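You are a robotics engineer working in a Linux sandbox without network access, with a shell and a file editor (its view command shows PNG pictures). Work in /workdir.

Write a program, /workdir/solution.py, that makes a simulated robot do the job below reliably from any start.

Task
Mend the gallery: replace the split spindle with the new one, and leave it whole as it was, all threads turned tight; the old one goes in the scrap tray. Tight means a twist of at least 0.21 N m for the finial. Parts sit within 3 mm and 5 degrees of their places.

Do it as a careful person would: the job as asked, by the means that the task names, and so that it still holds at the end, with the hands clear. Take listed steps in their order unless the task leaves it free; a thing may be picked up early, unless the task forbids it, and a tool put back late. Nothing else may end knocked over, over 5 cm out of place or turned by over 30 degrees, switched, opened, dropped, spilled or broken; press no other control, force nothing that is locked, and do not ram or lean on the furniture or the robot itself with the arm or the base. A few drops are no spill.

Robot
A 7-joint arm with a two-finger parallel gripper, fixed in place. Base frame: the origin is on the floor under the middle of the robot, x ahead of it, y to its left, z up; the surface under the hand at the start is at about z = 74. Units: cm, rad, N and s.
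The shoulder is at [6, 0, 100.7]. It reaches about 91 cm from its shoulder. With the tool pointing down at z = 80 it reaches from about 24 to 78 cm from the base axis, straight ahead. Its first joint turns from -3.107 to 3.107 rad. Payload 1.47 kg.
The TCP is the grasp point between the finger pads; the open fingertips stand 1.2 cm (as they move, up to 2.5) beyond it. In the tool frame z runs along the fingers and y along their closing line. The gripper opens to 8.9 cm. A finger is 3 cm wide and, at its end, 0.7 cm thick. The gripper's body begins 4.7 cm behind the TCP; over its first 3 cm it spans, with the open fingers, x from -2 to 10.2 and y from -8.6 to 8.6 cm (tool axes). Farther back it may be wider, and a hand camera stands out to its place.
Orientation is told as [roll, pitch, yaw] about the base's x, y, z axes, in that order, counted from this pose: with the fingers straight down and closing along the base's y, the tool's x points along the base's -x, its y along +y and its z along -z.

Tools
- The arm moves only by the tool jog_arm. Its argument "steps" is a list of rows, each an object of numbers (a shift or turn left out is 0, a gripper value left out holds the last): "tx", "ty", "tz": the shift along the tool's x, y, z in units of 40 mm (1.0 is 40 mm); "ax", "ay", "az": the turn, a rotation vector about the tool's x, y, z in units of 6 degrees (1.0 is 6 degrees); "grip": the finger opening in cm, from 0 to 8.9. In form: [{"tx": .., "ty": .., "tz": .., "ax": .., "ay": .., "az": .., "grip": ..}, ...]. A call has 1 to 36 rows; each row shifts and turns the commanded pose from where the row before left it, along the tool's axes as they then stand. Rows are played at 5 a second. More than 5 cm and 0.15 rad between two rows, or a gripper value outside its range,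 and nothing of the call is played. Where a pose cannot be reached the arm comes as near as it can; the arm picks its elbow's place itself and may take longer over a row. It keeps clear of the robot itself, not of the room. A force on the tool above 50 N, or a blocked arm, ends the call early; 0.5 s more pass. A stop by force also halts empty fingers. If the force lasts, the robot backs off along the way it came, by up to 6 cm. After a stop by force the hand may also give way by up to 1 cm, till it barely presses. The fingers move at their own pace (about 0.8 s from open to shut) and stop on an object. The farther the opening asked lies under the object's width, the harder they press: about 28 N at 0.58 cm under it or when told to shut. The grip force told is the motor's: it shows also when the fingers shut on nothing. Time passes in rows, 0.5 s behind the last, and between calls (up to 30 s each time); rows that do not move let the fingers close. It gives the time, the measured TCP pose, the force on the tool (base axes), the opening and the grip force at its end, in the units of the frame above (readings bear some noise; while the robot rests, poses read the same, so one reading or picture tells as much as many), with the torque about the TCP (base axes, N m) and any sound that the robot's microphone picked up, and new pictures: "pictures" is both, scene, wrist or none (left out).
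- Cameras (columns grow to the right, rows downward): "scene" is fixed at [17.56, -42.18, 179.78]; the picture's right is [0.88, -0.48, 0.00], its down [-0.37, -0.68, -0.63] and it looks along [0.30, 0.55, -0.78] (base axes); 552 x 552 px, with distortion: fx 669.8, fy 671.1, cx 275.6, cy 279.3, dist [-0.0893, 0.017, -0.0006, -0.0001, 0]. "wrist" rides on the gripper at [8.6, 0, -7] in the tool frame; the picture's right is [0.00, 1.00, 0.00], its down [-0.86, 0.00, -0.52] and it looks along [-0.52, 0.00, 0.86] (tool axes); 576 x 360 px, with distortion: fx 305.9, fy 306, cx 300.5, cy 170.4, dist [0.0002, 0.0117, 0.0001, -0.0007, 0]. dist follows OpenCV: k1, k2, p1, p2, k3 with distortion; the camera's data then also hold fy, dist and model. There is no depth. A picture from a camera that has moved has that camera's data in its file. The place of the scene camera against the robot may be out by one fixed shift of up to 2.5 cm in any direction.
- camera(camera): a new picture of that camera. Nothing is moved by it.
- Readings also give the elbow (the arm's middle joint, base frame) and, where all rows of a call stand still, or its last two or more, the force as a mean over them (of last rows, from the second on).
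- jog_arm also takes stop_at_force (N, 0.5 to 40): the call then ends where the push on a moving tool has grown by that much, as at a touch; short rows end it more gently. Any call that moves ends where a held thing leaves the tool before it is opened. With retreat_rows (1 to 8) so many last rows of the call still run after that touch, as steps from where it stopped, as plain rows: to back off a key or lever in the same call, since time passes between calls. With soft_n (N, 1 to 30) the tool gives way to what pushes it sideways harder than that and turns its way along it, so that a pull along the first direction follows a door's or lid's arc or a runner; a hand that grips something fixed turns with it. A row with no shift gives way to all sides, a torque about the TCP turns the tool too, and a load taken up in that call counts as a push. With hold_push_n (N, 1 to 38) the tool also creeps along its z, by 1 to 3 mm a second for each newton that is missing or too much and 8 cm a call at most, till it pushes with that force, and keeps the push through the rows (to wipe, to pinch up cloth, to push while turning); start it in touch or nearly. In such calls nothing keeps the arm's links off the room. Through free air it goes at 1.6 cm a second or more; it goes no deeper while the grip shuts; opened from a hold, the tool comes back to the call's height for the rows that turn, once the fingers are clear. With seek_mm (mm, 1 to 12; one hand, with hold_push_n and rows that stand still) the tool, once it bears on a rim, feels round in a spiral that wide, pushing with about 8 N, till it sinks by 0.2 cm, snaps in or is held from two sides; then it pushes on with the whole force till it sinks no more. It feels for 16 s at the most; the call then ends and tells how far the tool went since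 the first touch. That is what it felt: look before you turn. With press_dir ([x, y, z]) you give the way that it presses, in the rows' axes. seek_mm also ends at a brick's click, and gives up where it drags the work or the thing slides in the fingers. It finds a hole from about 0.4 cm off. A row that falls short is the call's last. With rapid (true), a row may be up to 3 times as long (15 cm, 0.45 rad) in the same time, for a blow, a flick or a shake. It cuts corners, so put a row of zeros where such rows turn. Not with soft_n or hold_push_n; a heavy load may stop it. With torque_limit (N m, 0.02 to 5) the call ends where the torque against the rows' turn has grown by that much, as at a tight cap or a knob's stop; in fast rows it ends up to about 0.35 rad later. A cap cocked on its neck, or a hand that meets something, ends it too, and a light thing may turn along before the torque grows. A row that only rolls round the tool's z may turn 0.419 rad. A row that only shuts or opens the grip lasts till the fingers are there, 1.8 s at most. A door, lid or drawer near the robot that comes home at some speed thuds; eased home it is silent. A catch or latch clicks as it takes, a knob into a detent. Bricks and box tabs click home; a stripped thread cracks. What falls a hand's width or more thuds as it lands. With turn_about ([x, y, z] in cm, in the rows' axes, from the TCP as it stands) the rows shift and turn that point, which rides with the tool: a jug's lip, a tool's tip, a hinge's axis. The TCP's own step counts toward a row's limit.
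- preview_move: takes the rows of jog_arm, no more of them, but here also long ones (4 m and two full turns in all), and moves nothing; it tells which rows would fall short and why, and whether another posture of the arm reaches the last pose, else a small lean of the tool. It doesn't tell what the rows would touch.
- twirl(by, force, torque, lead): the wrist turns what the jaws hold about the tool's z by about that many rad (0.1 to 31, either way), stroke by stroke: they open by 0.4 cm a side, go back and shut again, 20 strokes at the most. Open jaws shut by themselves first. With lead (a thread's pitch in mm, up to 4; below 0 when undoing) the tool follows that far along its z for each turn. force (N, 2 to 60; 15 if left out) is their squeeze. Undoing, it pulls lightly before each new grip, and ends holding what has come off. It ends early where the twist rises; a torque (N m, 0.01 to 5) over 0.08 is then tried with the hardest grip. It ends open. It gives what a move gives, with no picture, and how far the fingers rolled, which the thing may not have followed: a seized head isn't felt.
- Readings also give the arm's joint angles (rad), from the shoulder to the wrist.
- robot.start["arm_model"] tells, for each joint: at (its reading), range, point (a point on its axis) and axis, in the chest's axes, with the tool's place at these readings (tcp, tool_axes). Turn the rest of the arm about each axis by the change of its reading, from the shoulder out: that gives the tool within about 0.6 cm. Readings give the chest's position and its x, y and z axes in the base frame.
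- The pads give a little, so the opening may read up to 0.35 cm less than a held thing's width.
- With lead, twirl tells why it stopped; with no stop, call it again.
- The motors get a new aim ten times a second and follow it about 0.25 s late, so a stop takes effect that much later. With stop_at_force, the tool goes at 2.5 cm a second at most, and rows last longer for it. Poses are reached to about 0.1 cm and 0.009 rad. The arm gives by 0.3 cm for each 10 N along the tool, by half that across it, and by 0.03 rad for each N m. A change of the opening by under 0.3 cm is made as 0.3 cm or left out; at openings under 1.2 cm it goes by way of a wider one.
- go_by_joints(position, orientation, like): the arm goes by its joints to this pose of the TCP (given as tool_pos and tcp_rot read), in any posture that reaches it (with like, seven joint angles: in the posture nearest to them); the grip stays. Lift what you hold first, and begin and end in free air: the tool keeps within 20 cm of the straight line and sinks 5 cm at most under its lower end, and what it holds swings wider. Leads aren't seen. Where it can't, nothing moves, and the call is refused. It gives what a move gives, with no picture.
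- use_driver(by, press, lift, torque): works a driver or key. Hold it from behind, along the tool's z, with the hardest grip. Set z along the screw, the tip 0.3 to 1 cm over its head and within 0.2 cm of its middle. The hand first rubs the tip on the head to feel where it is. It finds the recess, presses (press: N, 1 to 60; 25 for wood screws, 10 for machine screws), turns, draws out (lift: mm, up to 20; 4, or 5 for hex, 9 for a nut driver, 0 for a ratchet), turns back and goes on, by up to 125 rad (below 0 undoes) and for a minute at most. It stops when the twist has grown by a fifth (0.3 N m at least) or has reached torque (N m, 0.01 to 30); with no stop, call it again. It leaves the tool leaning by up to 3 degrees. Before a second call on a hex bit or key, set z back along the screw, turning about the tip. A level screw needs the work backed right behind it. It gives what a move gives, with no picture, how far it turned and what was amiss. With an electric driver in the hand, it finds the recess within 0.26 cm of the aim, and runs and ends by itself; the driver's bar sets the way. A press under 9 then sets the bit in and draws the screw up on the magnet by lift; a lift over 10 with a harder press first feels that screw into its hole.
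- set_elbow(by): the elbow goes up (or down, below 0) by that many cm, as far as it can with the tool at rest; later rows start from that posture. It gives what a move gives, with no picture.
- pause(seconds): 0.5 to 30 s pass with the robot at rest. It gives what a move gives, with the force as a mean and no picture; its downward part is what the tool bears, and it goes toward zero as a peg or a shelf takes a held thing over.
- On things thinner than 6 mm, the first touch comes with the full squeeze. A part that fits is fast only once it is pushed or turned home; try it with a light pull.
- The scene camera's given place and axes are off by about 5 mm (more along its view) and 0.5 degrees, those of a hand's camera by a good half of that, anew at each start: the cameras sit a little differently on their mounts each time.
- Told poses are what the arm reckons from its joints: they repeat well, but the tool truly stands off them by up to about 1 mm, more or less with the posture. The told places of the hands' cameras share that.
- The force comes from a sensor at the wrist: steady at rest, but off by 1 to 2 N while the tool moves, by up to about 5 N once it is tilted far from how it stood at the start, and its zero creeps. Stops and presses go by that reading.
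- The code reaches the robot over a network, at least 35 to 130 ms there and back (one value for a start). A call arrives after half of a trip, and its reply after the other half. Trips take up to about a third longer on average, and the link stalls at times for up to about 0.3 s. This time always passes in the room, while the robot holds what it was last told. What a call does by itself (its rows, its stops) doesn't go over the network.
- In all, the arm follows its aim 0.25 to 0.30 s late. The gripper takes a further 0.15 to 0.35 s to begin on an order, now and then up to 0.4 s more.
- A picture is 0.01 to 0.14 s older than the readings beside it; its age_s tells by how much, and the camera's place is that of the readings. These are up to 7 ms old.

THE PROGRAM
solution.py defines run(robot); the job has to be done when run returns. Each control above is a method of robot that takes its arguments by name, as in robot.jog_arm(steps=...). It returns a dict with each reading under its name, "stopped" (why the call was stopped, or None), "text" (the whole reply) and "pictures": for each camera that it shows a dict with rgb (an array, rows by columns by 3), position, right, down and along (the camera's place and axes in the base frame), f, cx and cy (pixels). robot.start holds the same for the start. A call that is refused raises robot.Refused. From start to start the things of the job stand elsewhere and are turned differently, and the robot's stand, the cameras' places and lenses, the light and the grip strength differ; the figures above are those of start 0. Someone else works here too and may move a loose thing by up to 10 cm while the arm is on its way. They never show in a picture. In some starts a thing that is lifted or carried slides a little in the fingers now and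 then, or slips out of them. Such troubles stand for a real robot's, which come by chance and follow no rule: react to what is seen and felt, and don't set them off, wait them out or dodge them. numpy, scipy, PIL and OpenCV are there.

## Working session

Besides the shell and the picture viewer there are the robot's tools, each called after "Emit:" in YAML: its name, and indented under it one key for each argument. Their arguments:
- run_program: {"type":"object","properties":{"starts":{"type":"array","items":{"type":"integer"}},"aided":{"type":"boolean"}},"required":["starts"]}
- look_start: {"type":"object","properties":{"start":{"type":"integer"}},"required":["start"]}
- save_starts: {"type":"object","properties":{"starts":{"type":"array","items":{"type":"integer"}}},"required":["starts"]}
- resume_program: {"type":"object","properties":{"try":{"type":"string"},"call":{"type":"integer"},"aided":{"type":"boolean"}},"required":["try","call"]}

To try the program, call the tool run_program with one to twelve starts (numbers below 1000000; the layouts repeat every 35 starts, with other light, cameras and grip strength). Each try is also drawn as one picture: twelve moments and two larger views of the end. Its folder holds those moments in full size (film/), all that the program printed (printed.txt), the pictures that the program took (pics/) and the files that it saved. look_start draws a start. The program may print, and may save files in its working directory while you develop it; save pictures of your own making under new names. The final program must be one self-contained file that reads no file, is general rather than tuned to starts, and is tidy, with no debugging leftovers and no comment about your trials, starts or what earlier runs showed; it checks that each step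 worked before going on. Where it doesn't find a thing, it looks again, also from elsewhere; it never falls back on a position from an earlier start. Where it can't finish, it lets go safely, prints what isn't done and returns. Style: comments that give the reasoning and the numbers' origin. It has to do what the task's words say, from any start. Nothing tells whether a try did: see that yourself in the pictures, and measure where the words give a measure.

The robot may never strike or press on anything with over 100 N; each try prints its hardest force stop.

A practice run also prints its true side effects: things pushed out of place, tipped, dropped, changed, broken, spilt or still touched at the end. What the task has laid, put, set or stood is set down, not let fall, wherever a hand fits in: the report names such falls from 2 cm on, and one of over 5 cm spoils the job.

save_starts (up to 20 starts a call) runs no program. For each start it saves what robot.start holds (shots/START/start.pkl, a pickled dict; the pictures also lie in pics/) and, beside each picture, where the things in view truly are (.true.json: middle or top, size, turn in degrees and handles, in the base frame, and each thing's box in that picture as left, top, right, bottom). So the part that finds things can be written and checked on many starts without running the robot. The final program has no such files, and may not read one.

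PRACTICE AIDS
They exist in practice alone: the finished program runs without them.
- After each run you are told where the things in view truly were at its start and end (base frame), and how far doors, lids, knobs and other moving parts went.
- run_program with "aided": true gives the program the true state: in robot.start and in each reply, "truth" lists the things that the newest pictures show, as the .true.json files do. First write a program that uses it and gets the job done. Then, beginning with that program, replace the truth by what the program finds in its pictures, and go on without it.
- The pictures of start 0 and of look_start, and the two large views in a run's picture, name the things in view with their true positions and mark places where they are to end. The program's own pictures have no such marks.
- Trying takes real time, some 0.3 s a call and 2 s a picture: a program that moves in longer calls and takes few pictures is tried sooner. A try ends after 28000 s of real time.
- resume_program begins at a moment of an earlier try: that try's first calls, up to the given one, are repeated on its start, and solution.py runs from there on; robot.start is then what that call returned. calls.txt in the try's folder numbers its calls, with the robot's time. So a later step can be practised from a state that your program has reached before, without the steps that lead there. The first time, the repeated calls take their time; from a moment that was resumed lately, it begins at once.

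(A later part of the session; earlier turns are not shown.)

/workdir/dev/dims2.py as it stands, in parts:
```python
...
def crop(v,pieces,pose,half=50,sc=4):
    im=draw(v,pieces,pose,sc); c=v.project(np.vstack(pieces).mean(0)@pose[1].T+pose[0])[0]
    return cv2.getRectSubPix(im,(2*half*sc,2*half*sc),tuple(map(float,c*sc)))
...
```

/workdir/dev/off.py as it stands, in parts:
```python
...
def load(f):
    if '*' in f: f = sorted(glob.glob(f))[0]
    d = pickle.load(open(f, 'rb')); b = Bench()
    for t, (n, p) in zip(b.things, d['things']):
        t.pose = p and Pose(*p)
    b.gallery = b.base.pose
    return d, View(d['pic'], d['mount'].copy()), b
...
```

View /workdir/dev/m177.png

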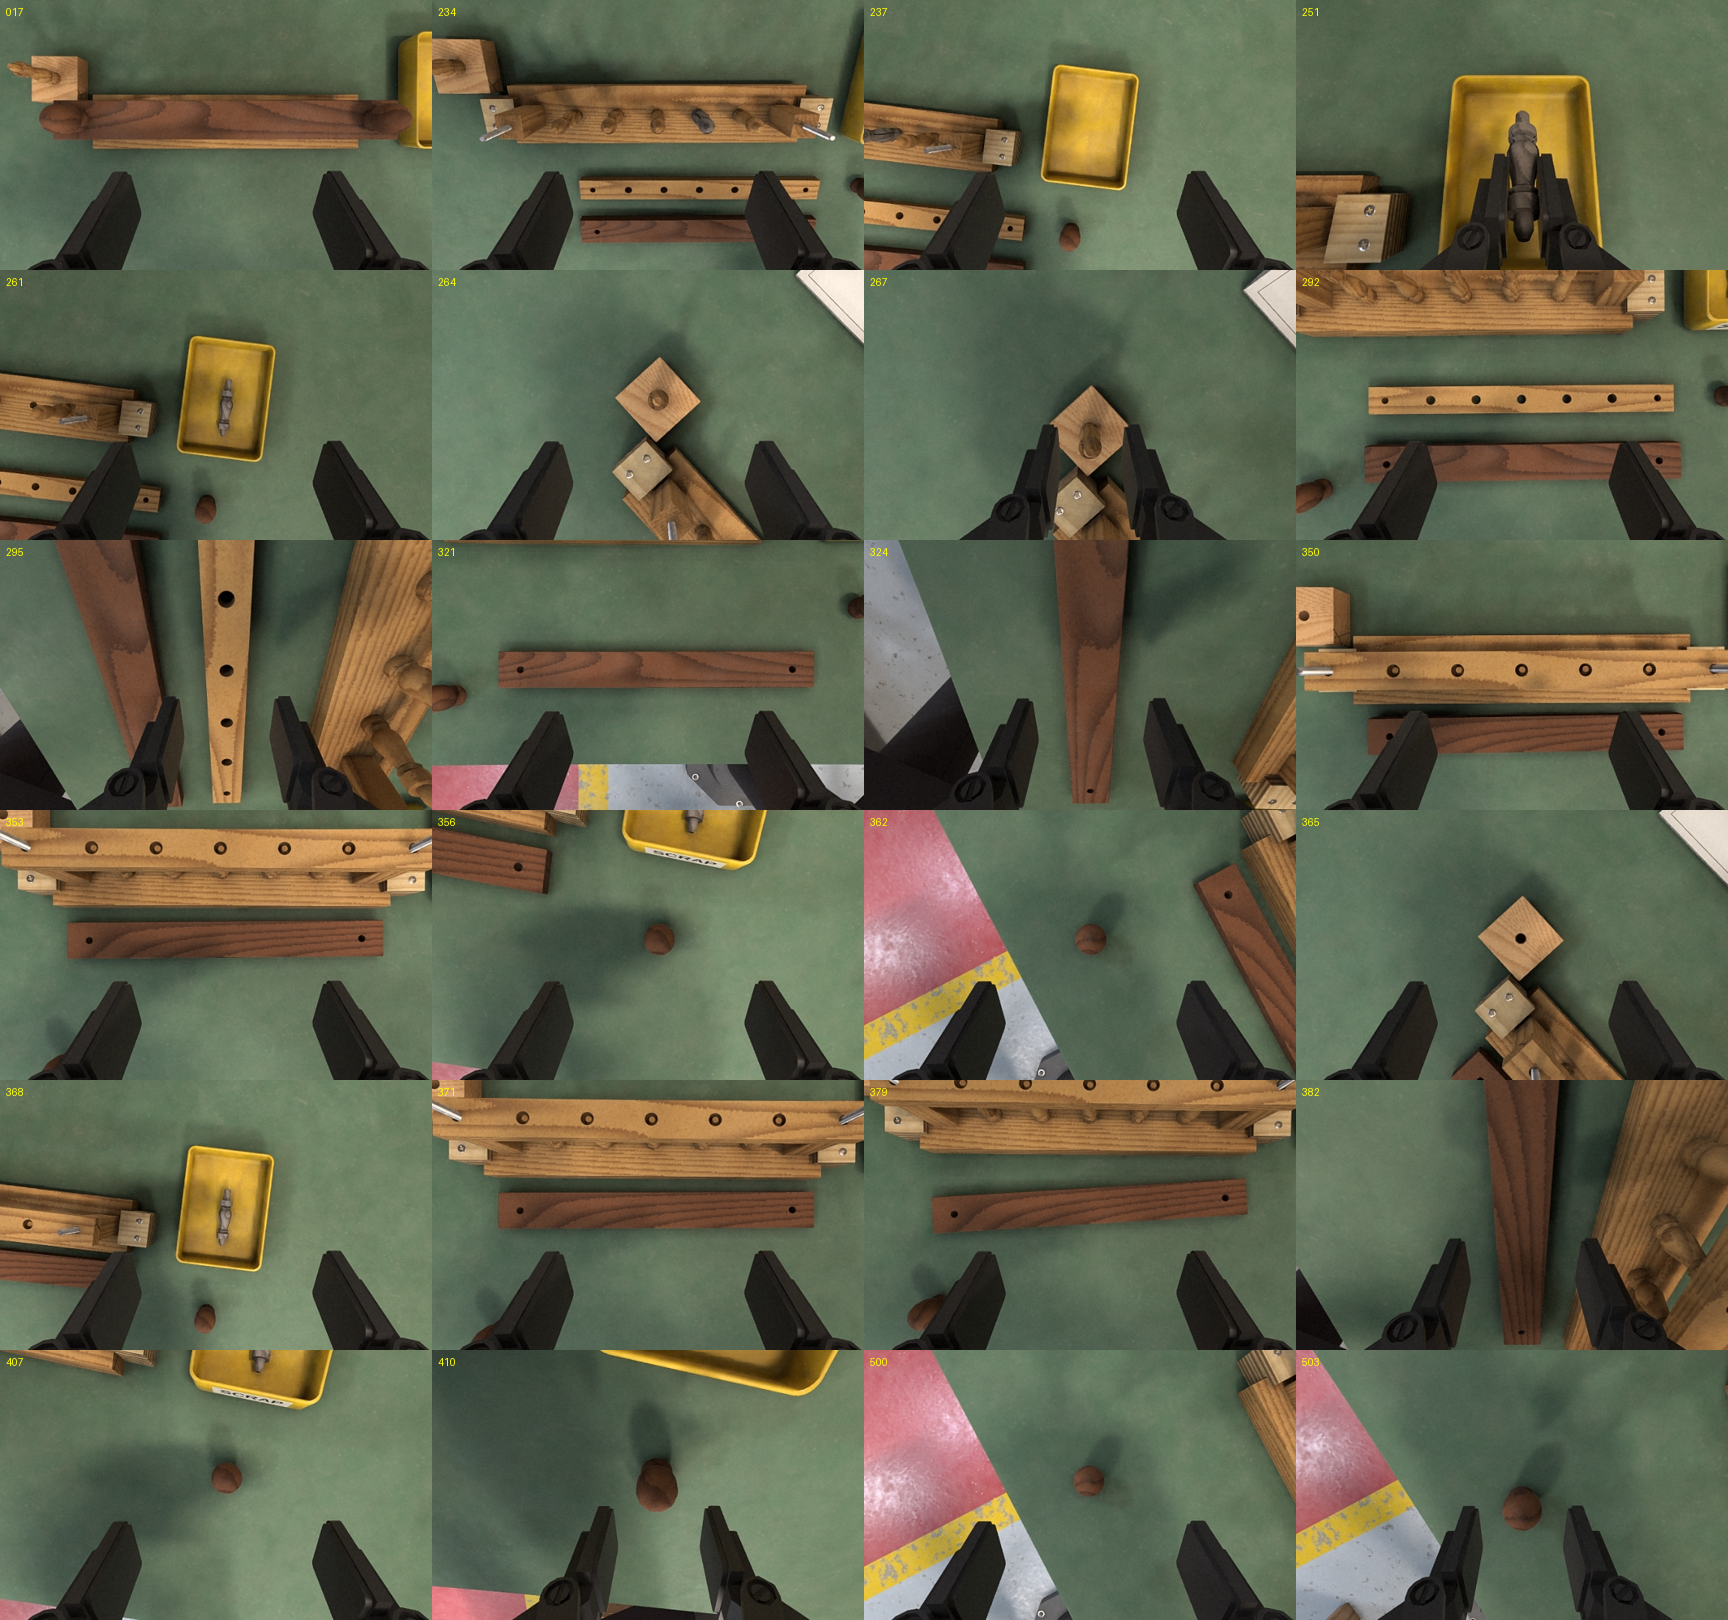

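```bash
cd /workdir/runs; echo "plank slips per unaided try:"; grep -c -E "(capping|top rail) has slipped" 0[4-9]*_start*/printed.txt | grep -v ":0" | tr '\n' ' '; echo; echo "truth tilts of planks seen in aided logs:"; grep -h -E "^SPOT (capping|top rail)" */log.txt | grep -o -E ", [0-9]+\) agree" | sort | uniq -c; grep -l -E "^SPOT (capping|top rail).*, 1[78][0-9]\) agree" */log.txt; ls -d 0[4-9]*_start* | cut -d_ -f1 | uniq -c | awk '$1>=8{printf "%s:%s ",$2,$1}'; python3 - <<'E'
import json,glob
f=glob.glob('/workdir/shots/0/**/*scene.true.json',recursive=True)[0]
d=json.load(open(f)); d=d if isinstance(d,list) else d.get('things',d)
print([t for t in d if t['name'] in('capping','top rail')])
E
```

```text
plank slips per unaided try:
043_start104024/printed.txt:2 043_start105001/printed.txt:2 043_start108014/printed.txt:1 043_start110009/printed.txt:1 044_start104024/printed.txt:1 045_start67/printed.txt:1 046_start79/printed.txt:1 046_start80/printed.txt:1 047_start95/printed.txt:1 047_start97/printed.txt:1 048_start97/printed.txt:1 052_start102/printed.txt:1 053_start112/printed.txt:1 081_start120/printed.txt:1 082_start129/printed.txt:1 083_start137/printed.txt:1 083_start140/printed.txt:1 086_start152/printed.txt:3 087_start157/printed.txt:1 089_start162/printed.txt:1 096_start177/printed.txt:1 
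truth tilts of planks seen in aided logs:
    568 , 0) agree
     19 , 180) agree
      8 , 5) agree
     10 , 7) agree
029_start5001/log.txt
032_start49/log.txt
043_start105001/log.txt
043_start108014/log.txt
044_start104024/log.txt
043:10 045:12 046:12 047:12 052:12 053:12 082:12 083:12 086:12 089:12 096:12 [{'name': 'top rail', 'centre': [53.0, 31.0, 82.0], 'size': [33.6, 3.0, 1.2], 'yaw': -90.0, 'tilt': 0, 'foot_top_z': [81.4, 82.6]}, {'name': 'capping', 'centre': [53.0, 31.0, 83.2], 'size': [34.8, 4.0, 1.2], 'yaw': -90.0, 'tilt': 0, 'foot_top_z': [82.6, 83.8], 'box': [214, 202, 317, 331]}]
```

```bash
cd /workdir; python3 - <<'E'
from PIL import Image
im=Image.open('runs/096_start172/pics/006_wrist.png'); print(im.size)
import glob
a=Image.open('start0/pics/000_scene.png').convert('RGB'); print(a.size)
b=Image.open(sorted(glob.glob('runs/089_start160/film/*'))[-1]).convert('RGB'); print(b.size)
b.resize((b.width*2,b.height*2),Image.LANCZOS).save('dev/m_card.png')
E
```

```text
(576, 360)
(552, 552)
(640, 400)
```

View /workdir/dev/m_card.png

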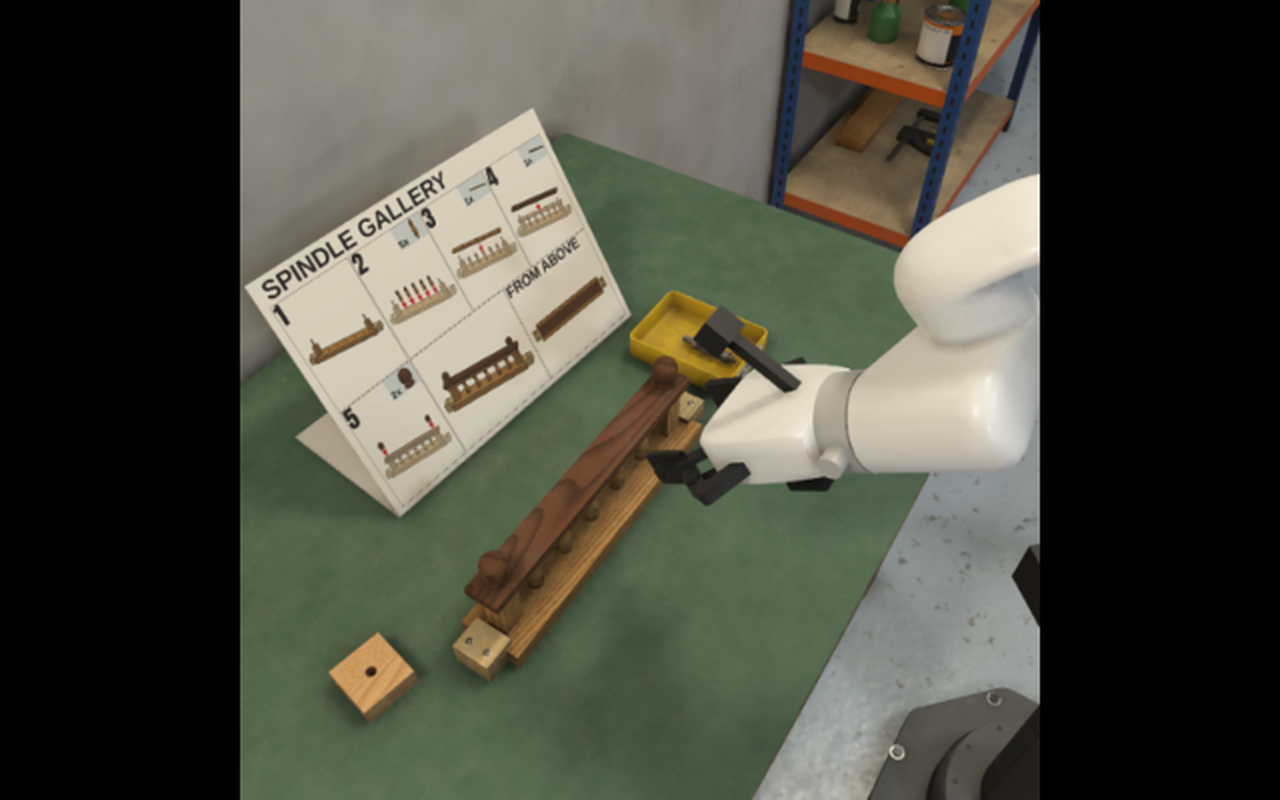

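```bash
cd /workdir/runs/089_start162; python3 - <<'E'
from PIL import Image, ImageDraw
import glob
key=lambda p:int(p.split('/')[-1].split('_')[0])
fs=sorted(glob.glob('pics/*_wrist.png'),key=key)[7:]
print([key(f) for f in fs])
fs=fs[:15]+fs[-1:]
m=Image.new('RGB',(4*432,4*270))
for i,f in enumerate(fs):
    im=Image.open(f).convert('RGB').resize((432,270)); ImageDraw.Draw(im).text((6,6),f[5:8],fill=(255,255,0)); m.paste(im,((i%4)*432,(i//4)*270))
m.save('/workdir/dev/m162.png')
tries='045_start67 046_start79 046_start80 047_start95 052_start102 053_start112 082_start129 083_start137 083_start140 086_start152'.split()+[f'089_start{s}' for s in range(159,171)]
m=Image.new('RGB',(4*432,6*200))
for i,t in enumerate(tries):
    f=max(glob.glob(f'../{t}/pics/*_wrist.png'),key=key)
    im=Image.open(f).convert('RGB').resize((432,270)).crop((0,20,432,220)); ImageDraw.Draw(im).text((6,6),t,fill=(255,255,0)); m.paste(im,((i%4)*432,(i//4)*200))
m.save('/workdir/dev/m_slips.png')
E
grep -E "slipped" ../{045_start67,046_start79,046_start80,047_start95,052_start102,053_start112,082_start129,083_start137,083_start140,086_start152}/printed.txt
```

```text
[233, 236, 250, 260, 263, 266, 292, 295, 309, 312, 315, 318, 326, 329, 354, 357, 383, 386, 469, 472, 475, 478, 602]
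../045_start67/printed.txt:Mishap: the capping has slipped out of the fingers.
../046_start79/printed.txt:Mishap: the capping has slipped out of the fingers.
../046_start80/printed.txt:Mishap: the top rail has slipped out of the fingers.
../047_start95/printed.txt:Mishap: the capping has slipped out of the fingers.
../052_start102/printed.txt:Mishap: the capping has slipped out of the fingers.
../053_start112/printed.txt:Mishap: the capping has slipped out of the fingers.
../082_start129/printed.txt:Mishap: the top rail has slipped out of the fingers.
../083_start137/printed.txt:Mishap: the capping has slipped out of the fingers.
../083_start140/printed.txt:Mishap: the capping has slipped out of the fingers.
../086_start152/printed.txt:Mishap: the top rail has slipped out of the fingers.
../086_start152/printed.txt:Mishap: the top rail has slipped out of the fingers.
../086_start152/printed.txt:Mishap: the capping has slipped out of the fingers.
```

View /workdir/dev/m162.png

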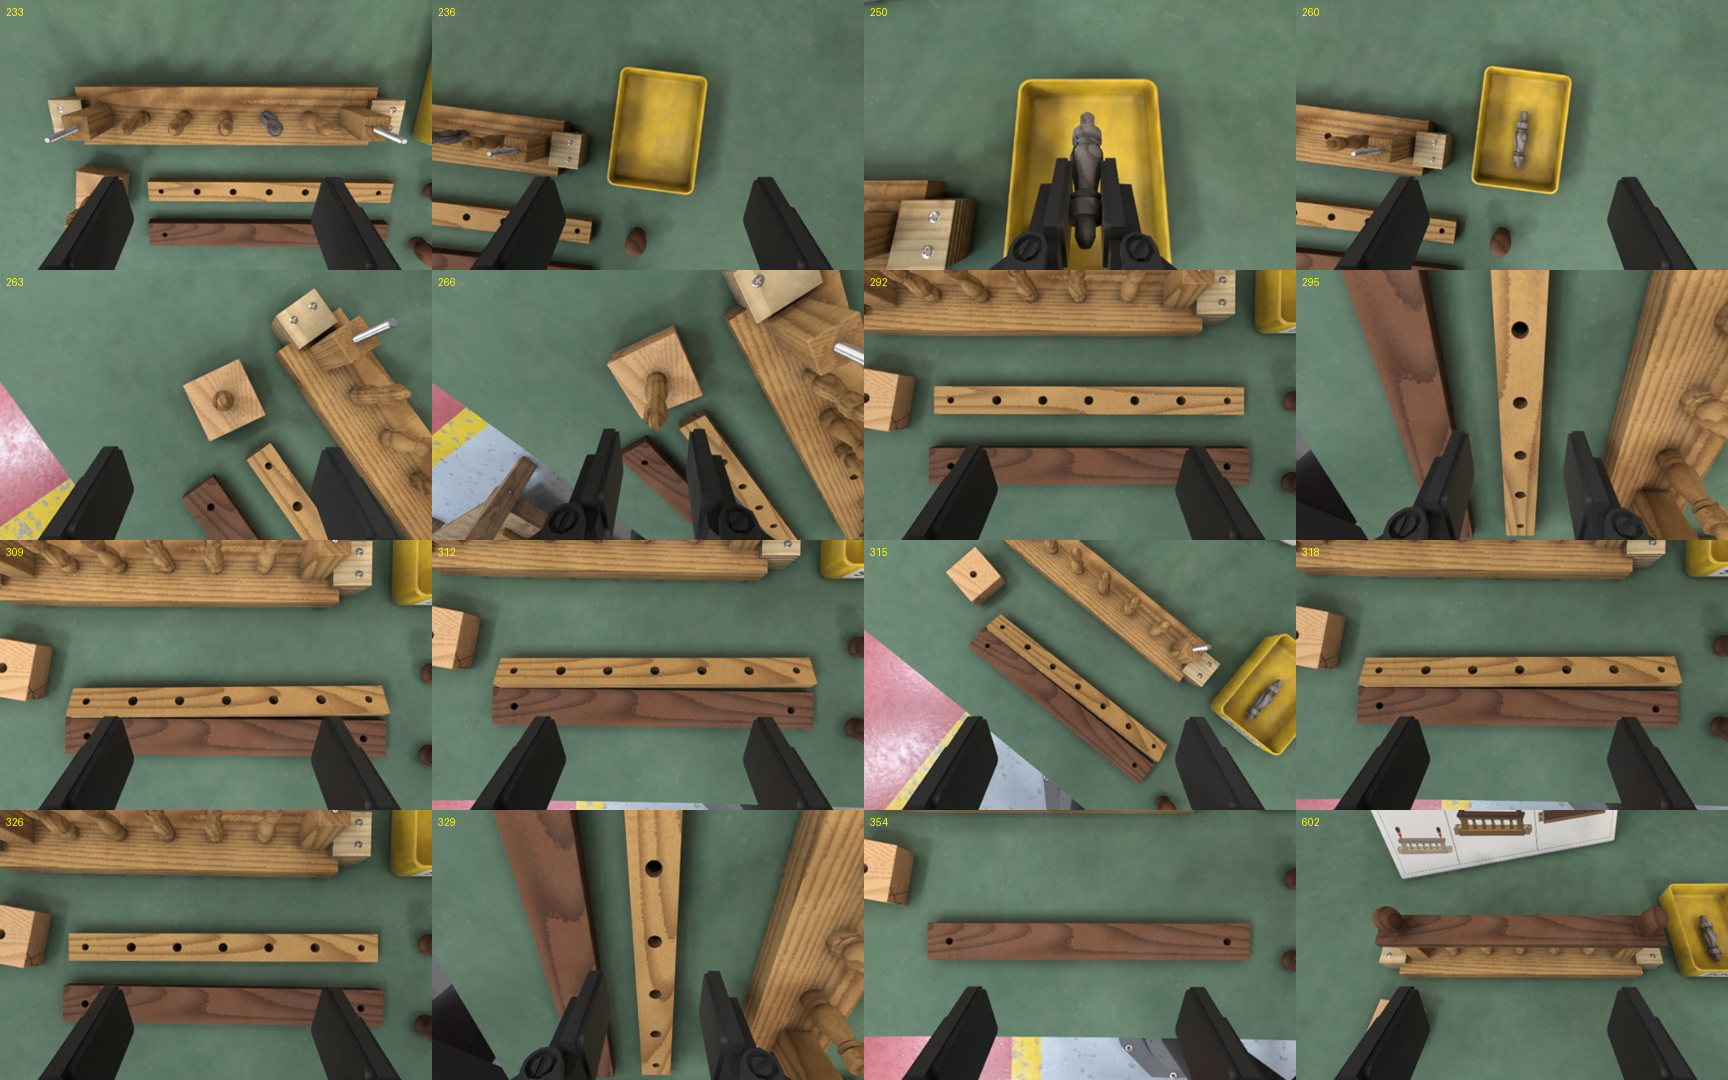

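View /workdir/dev/m_slips.png

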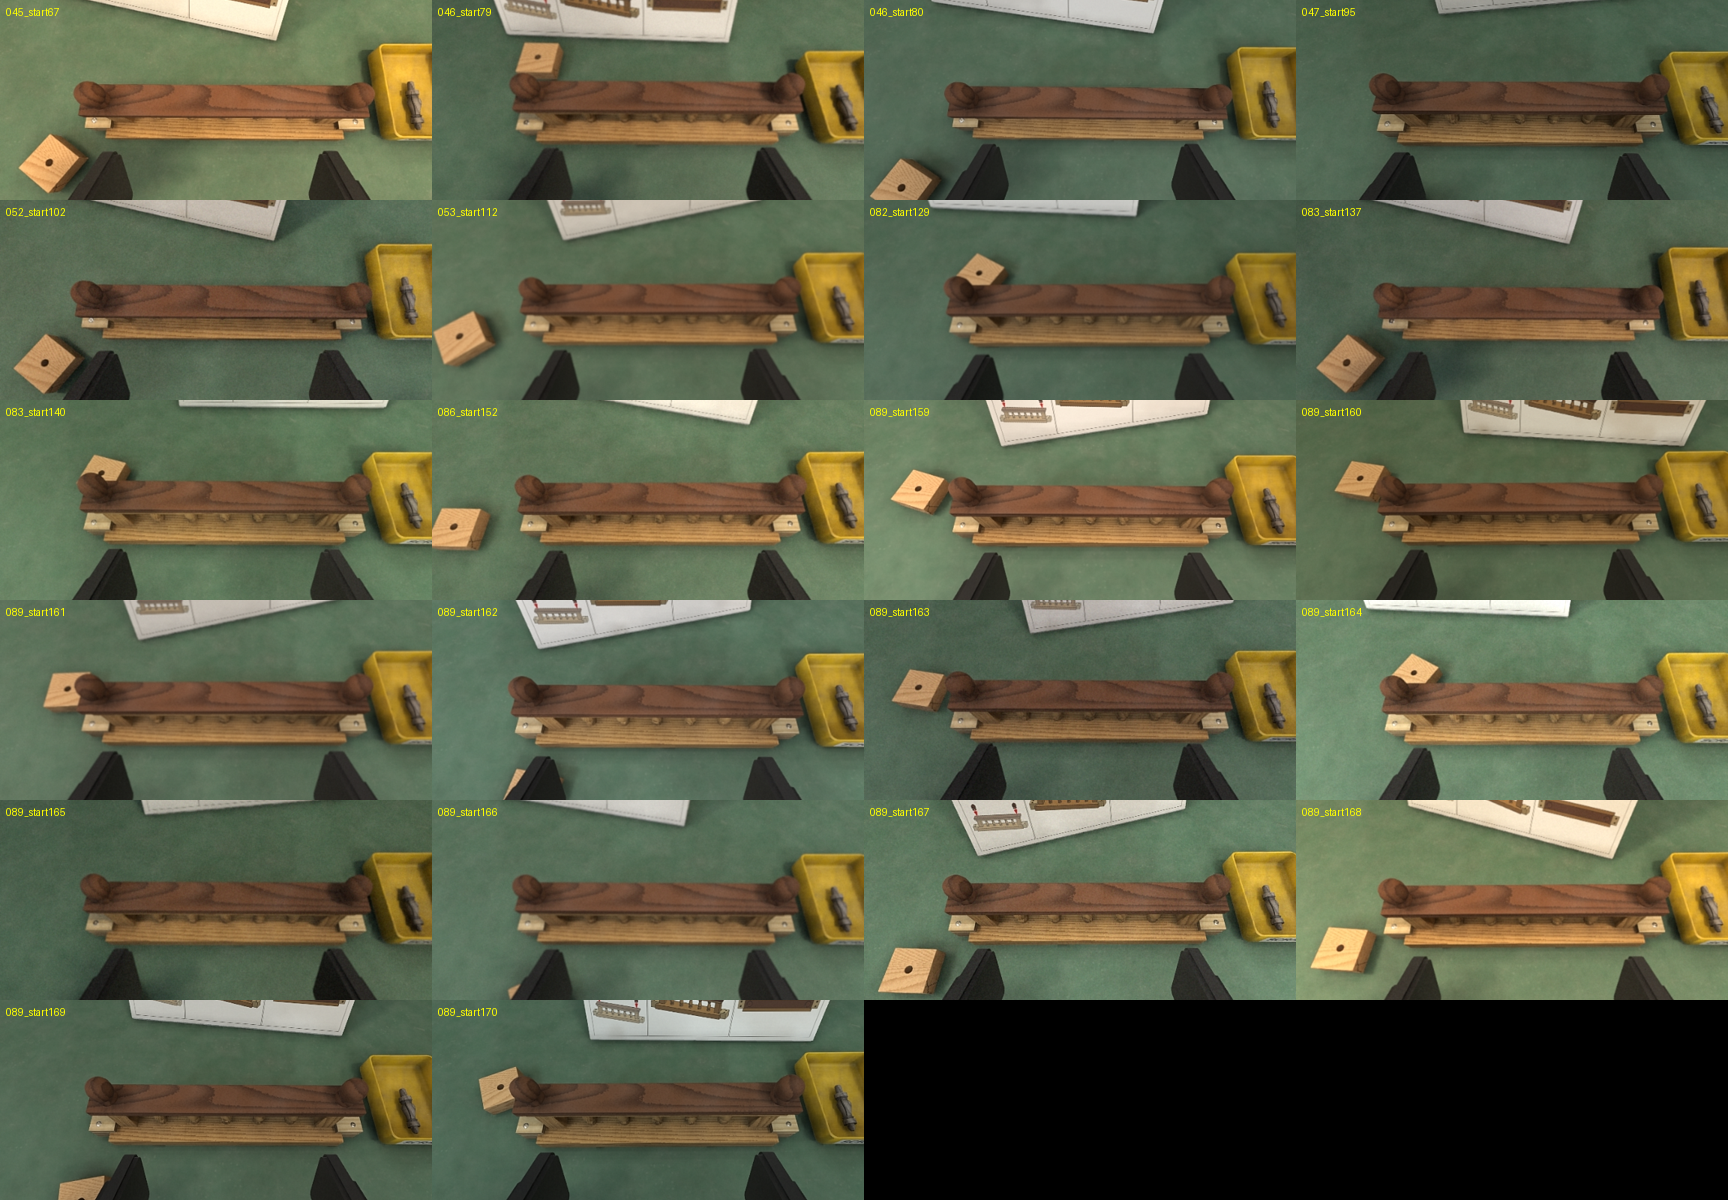

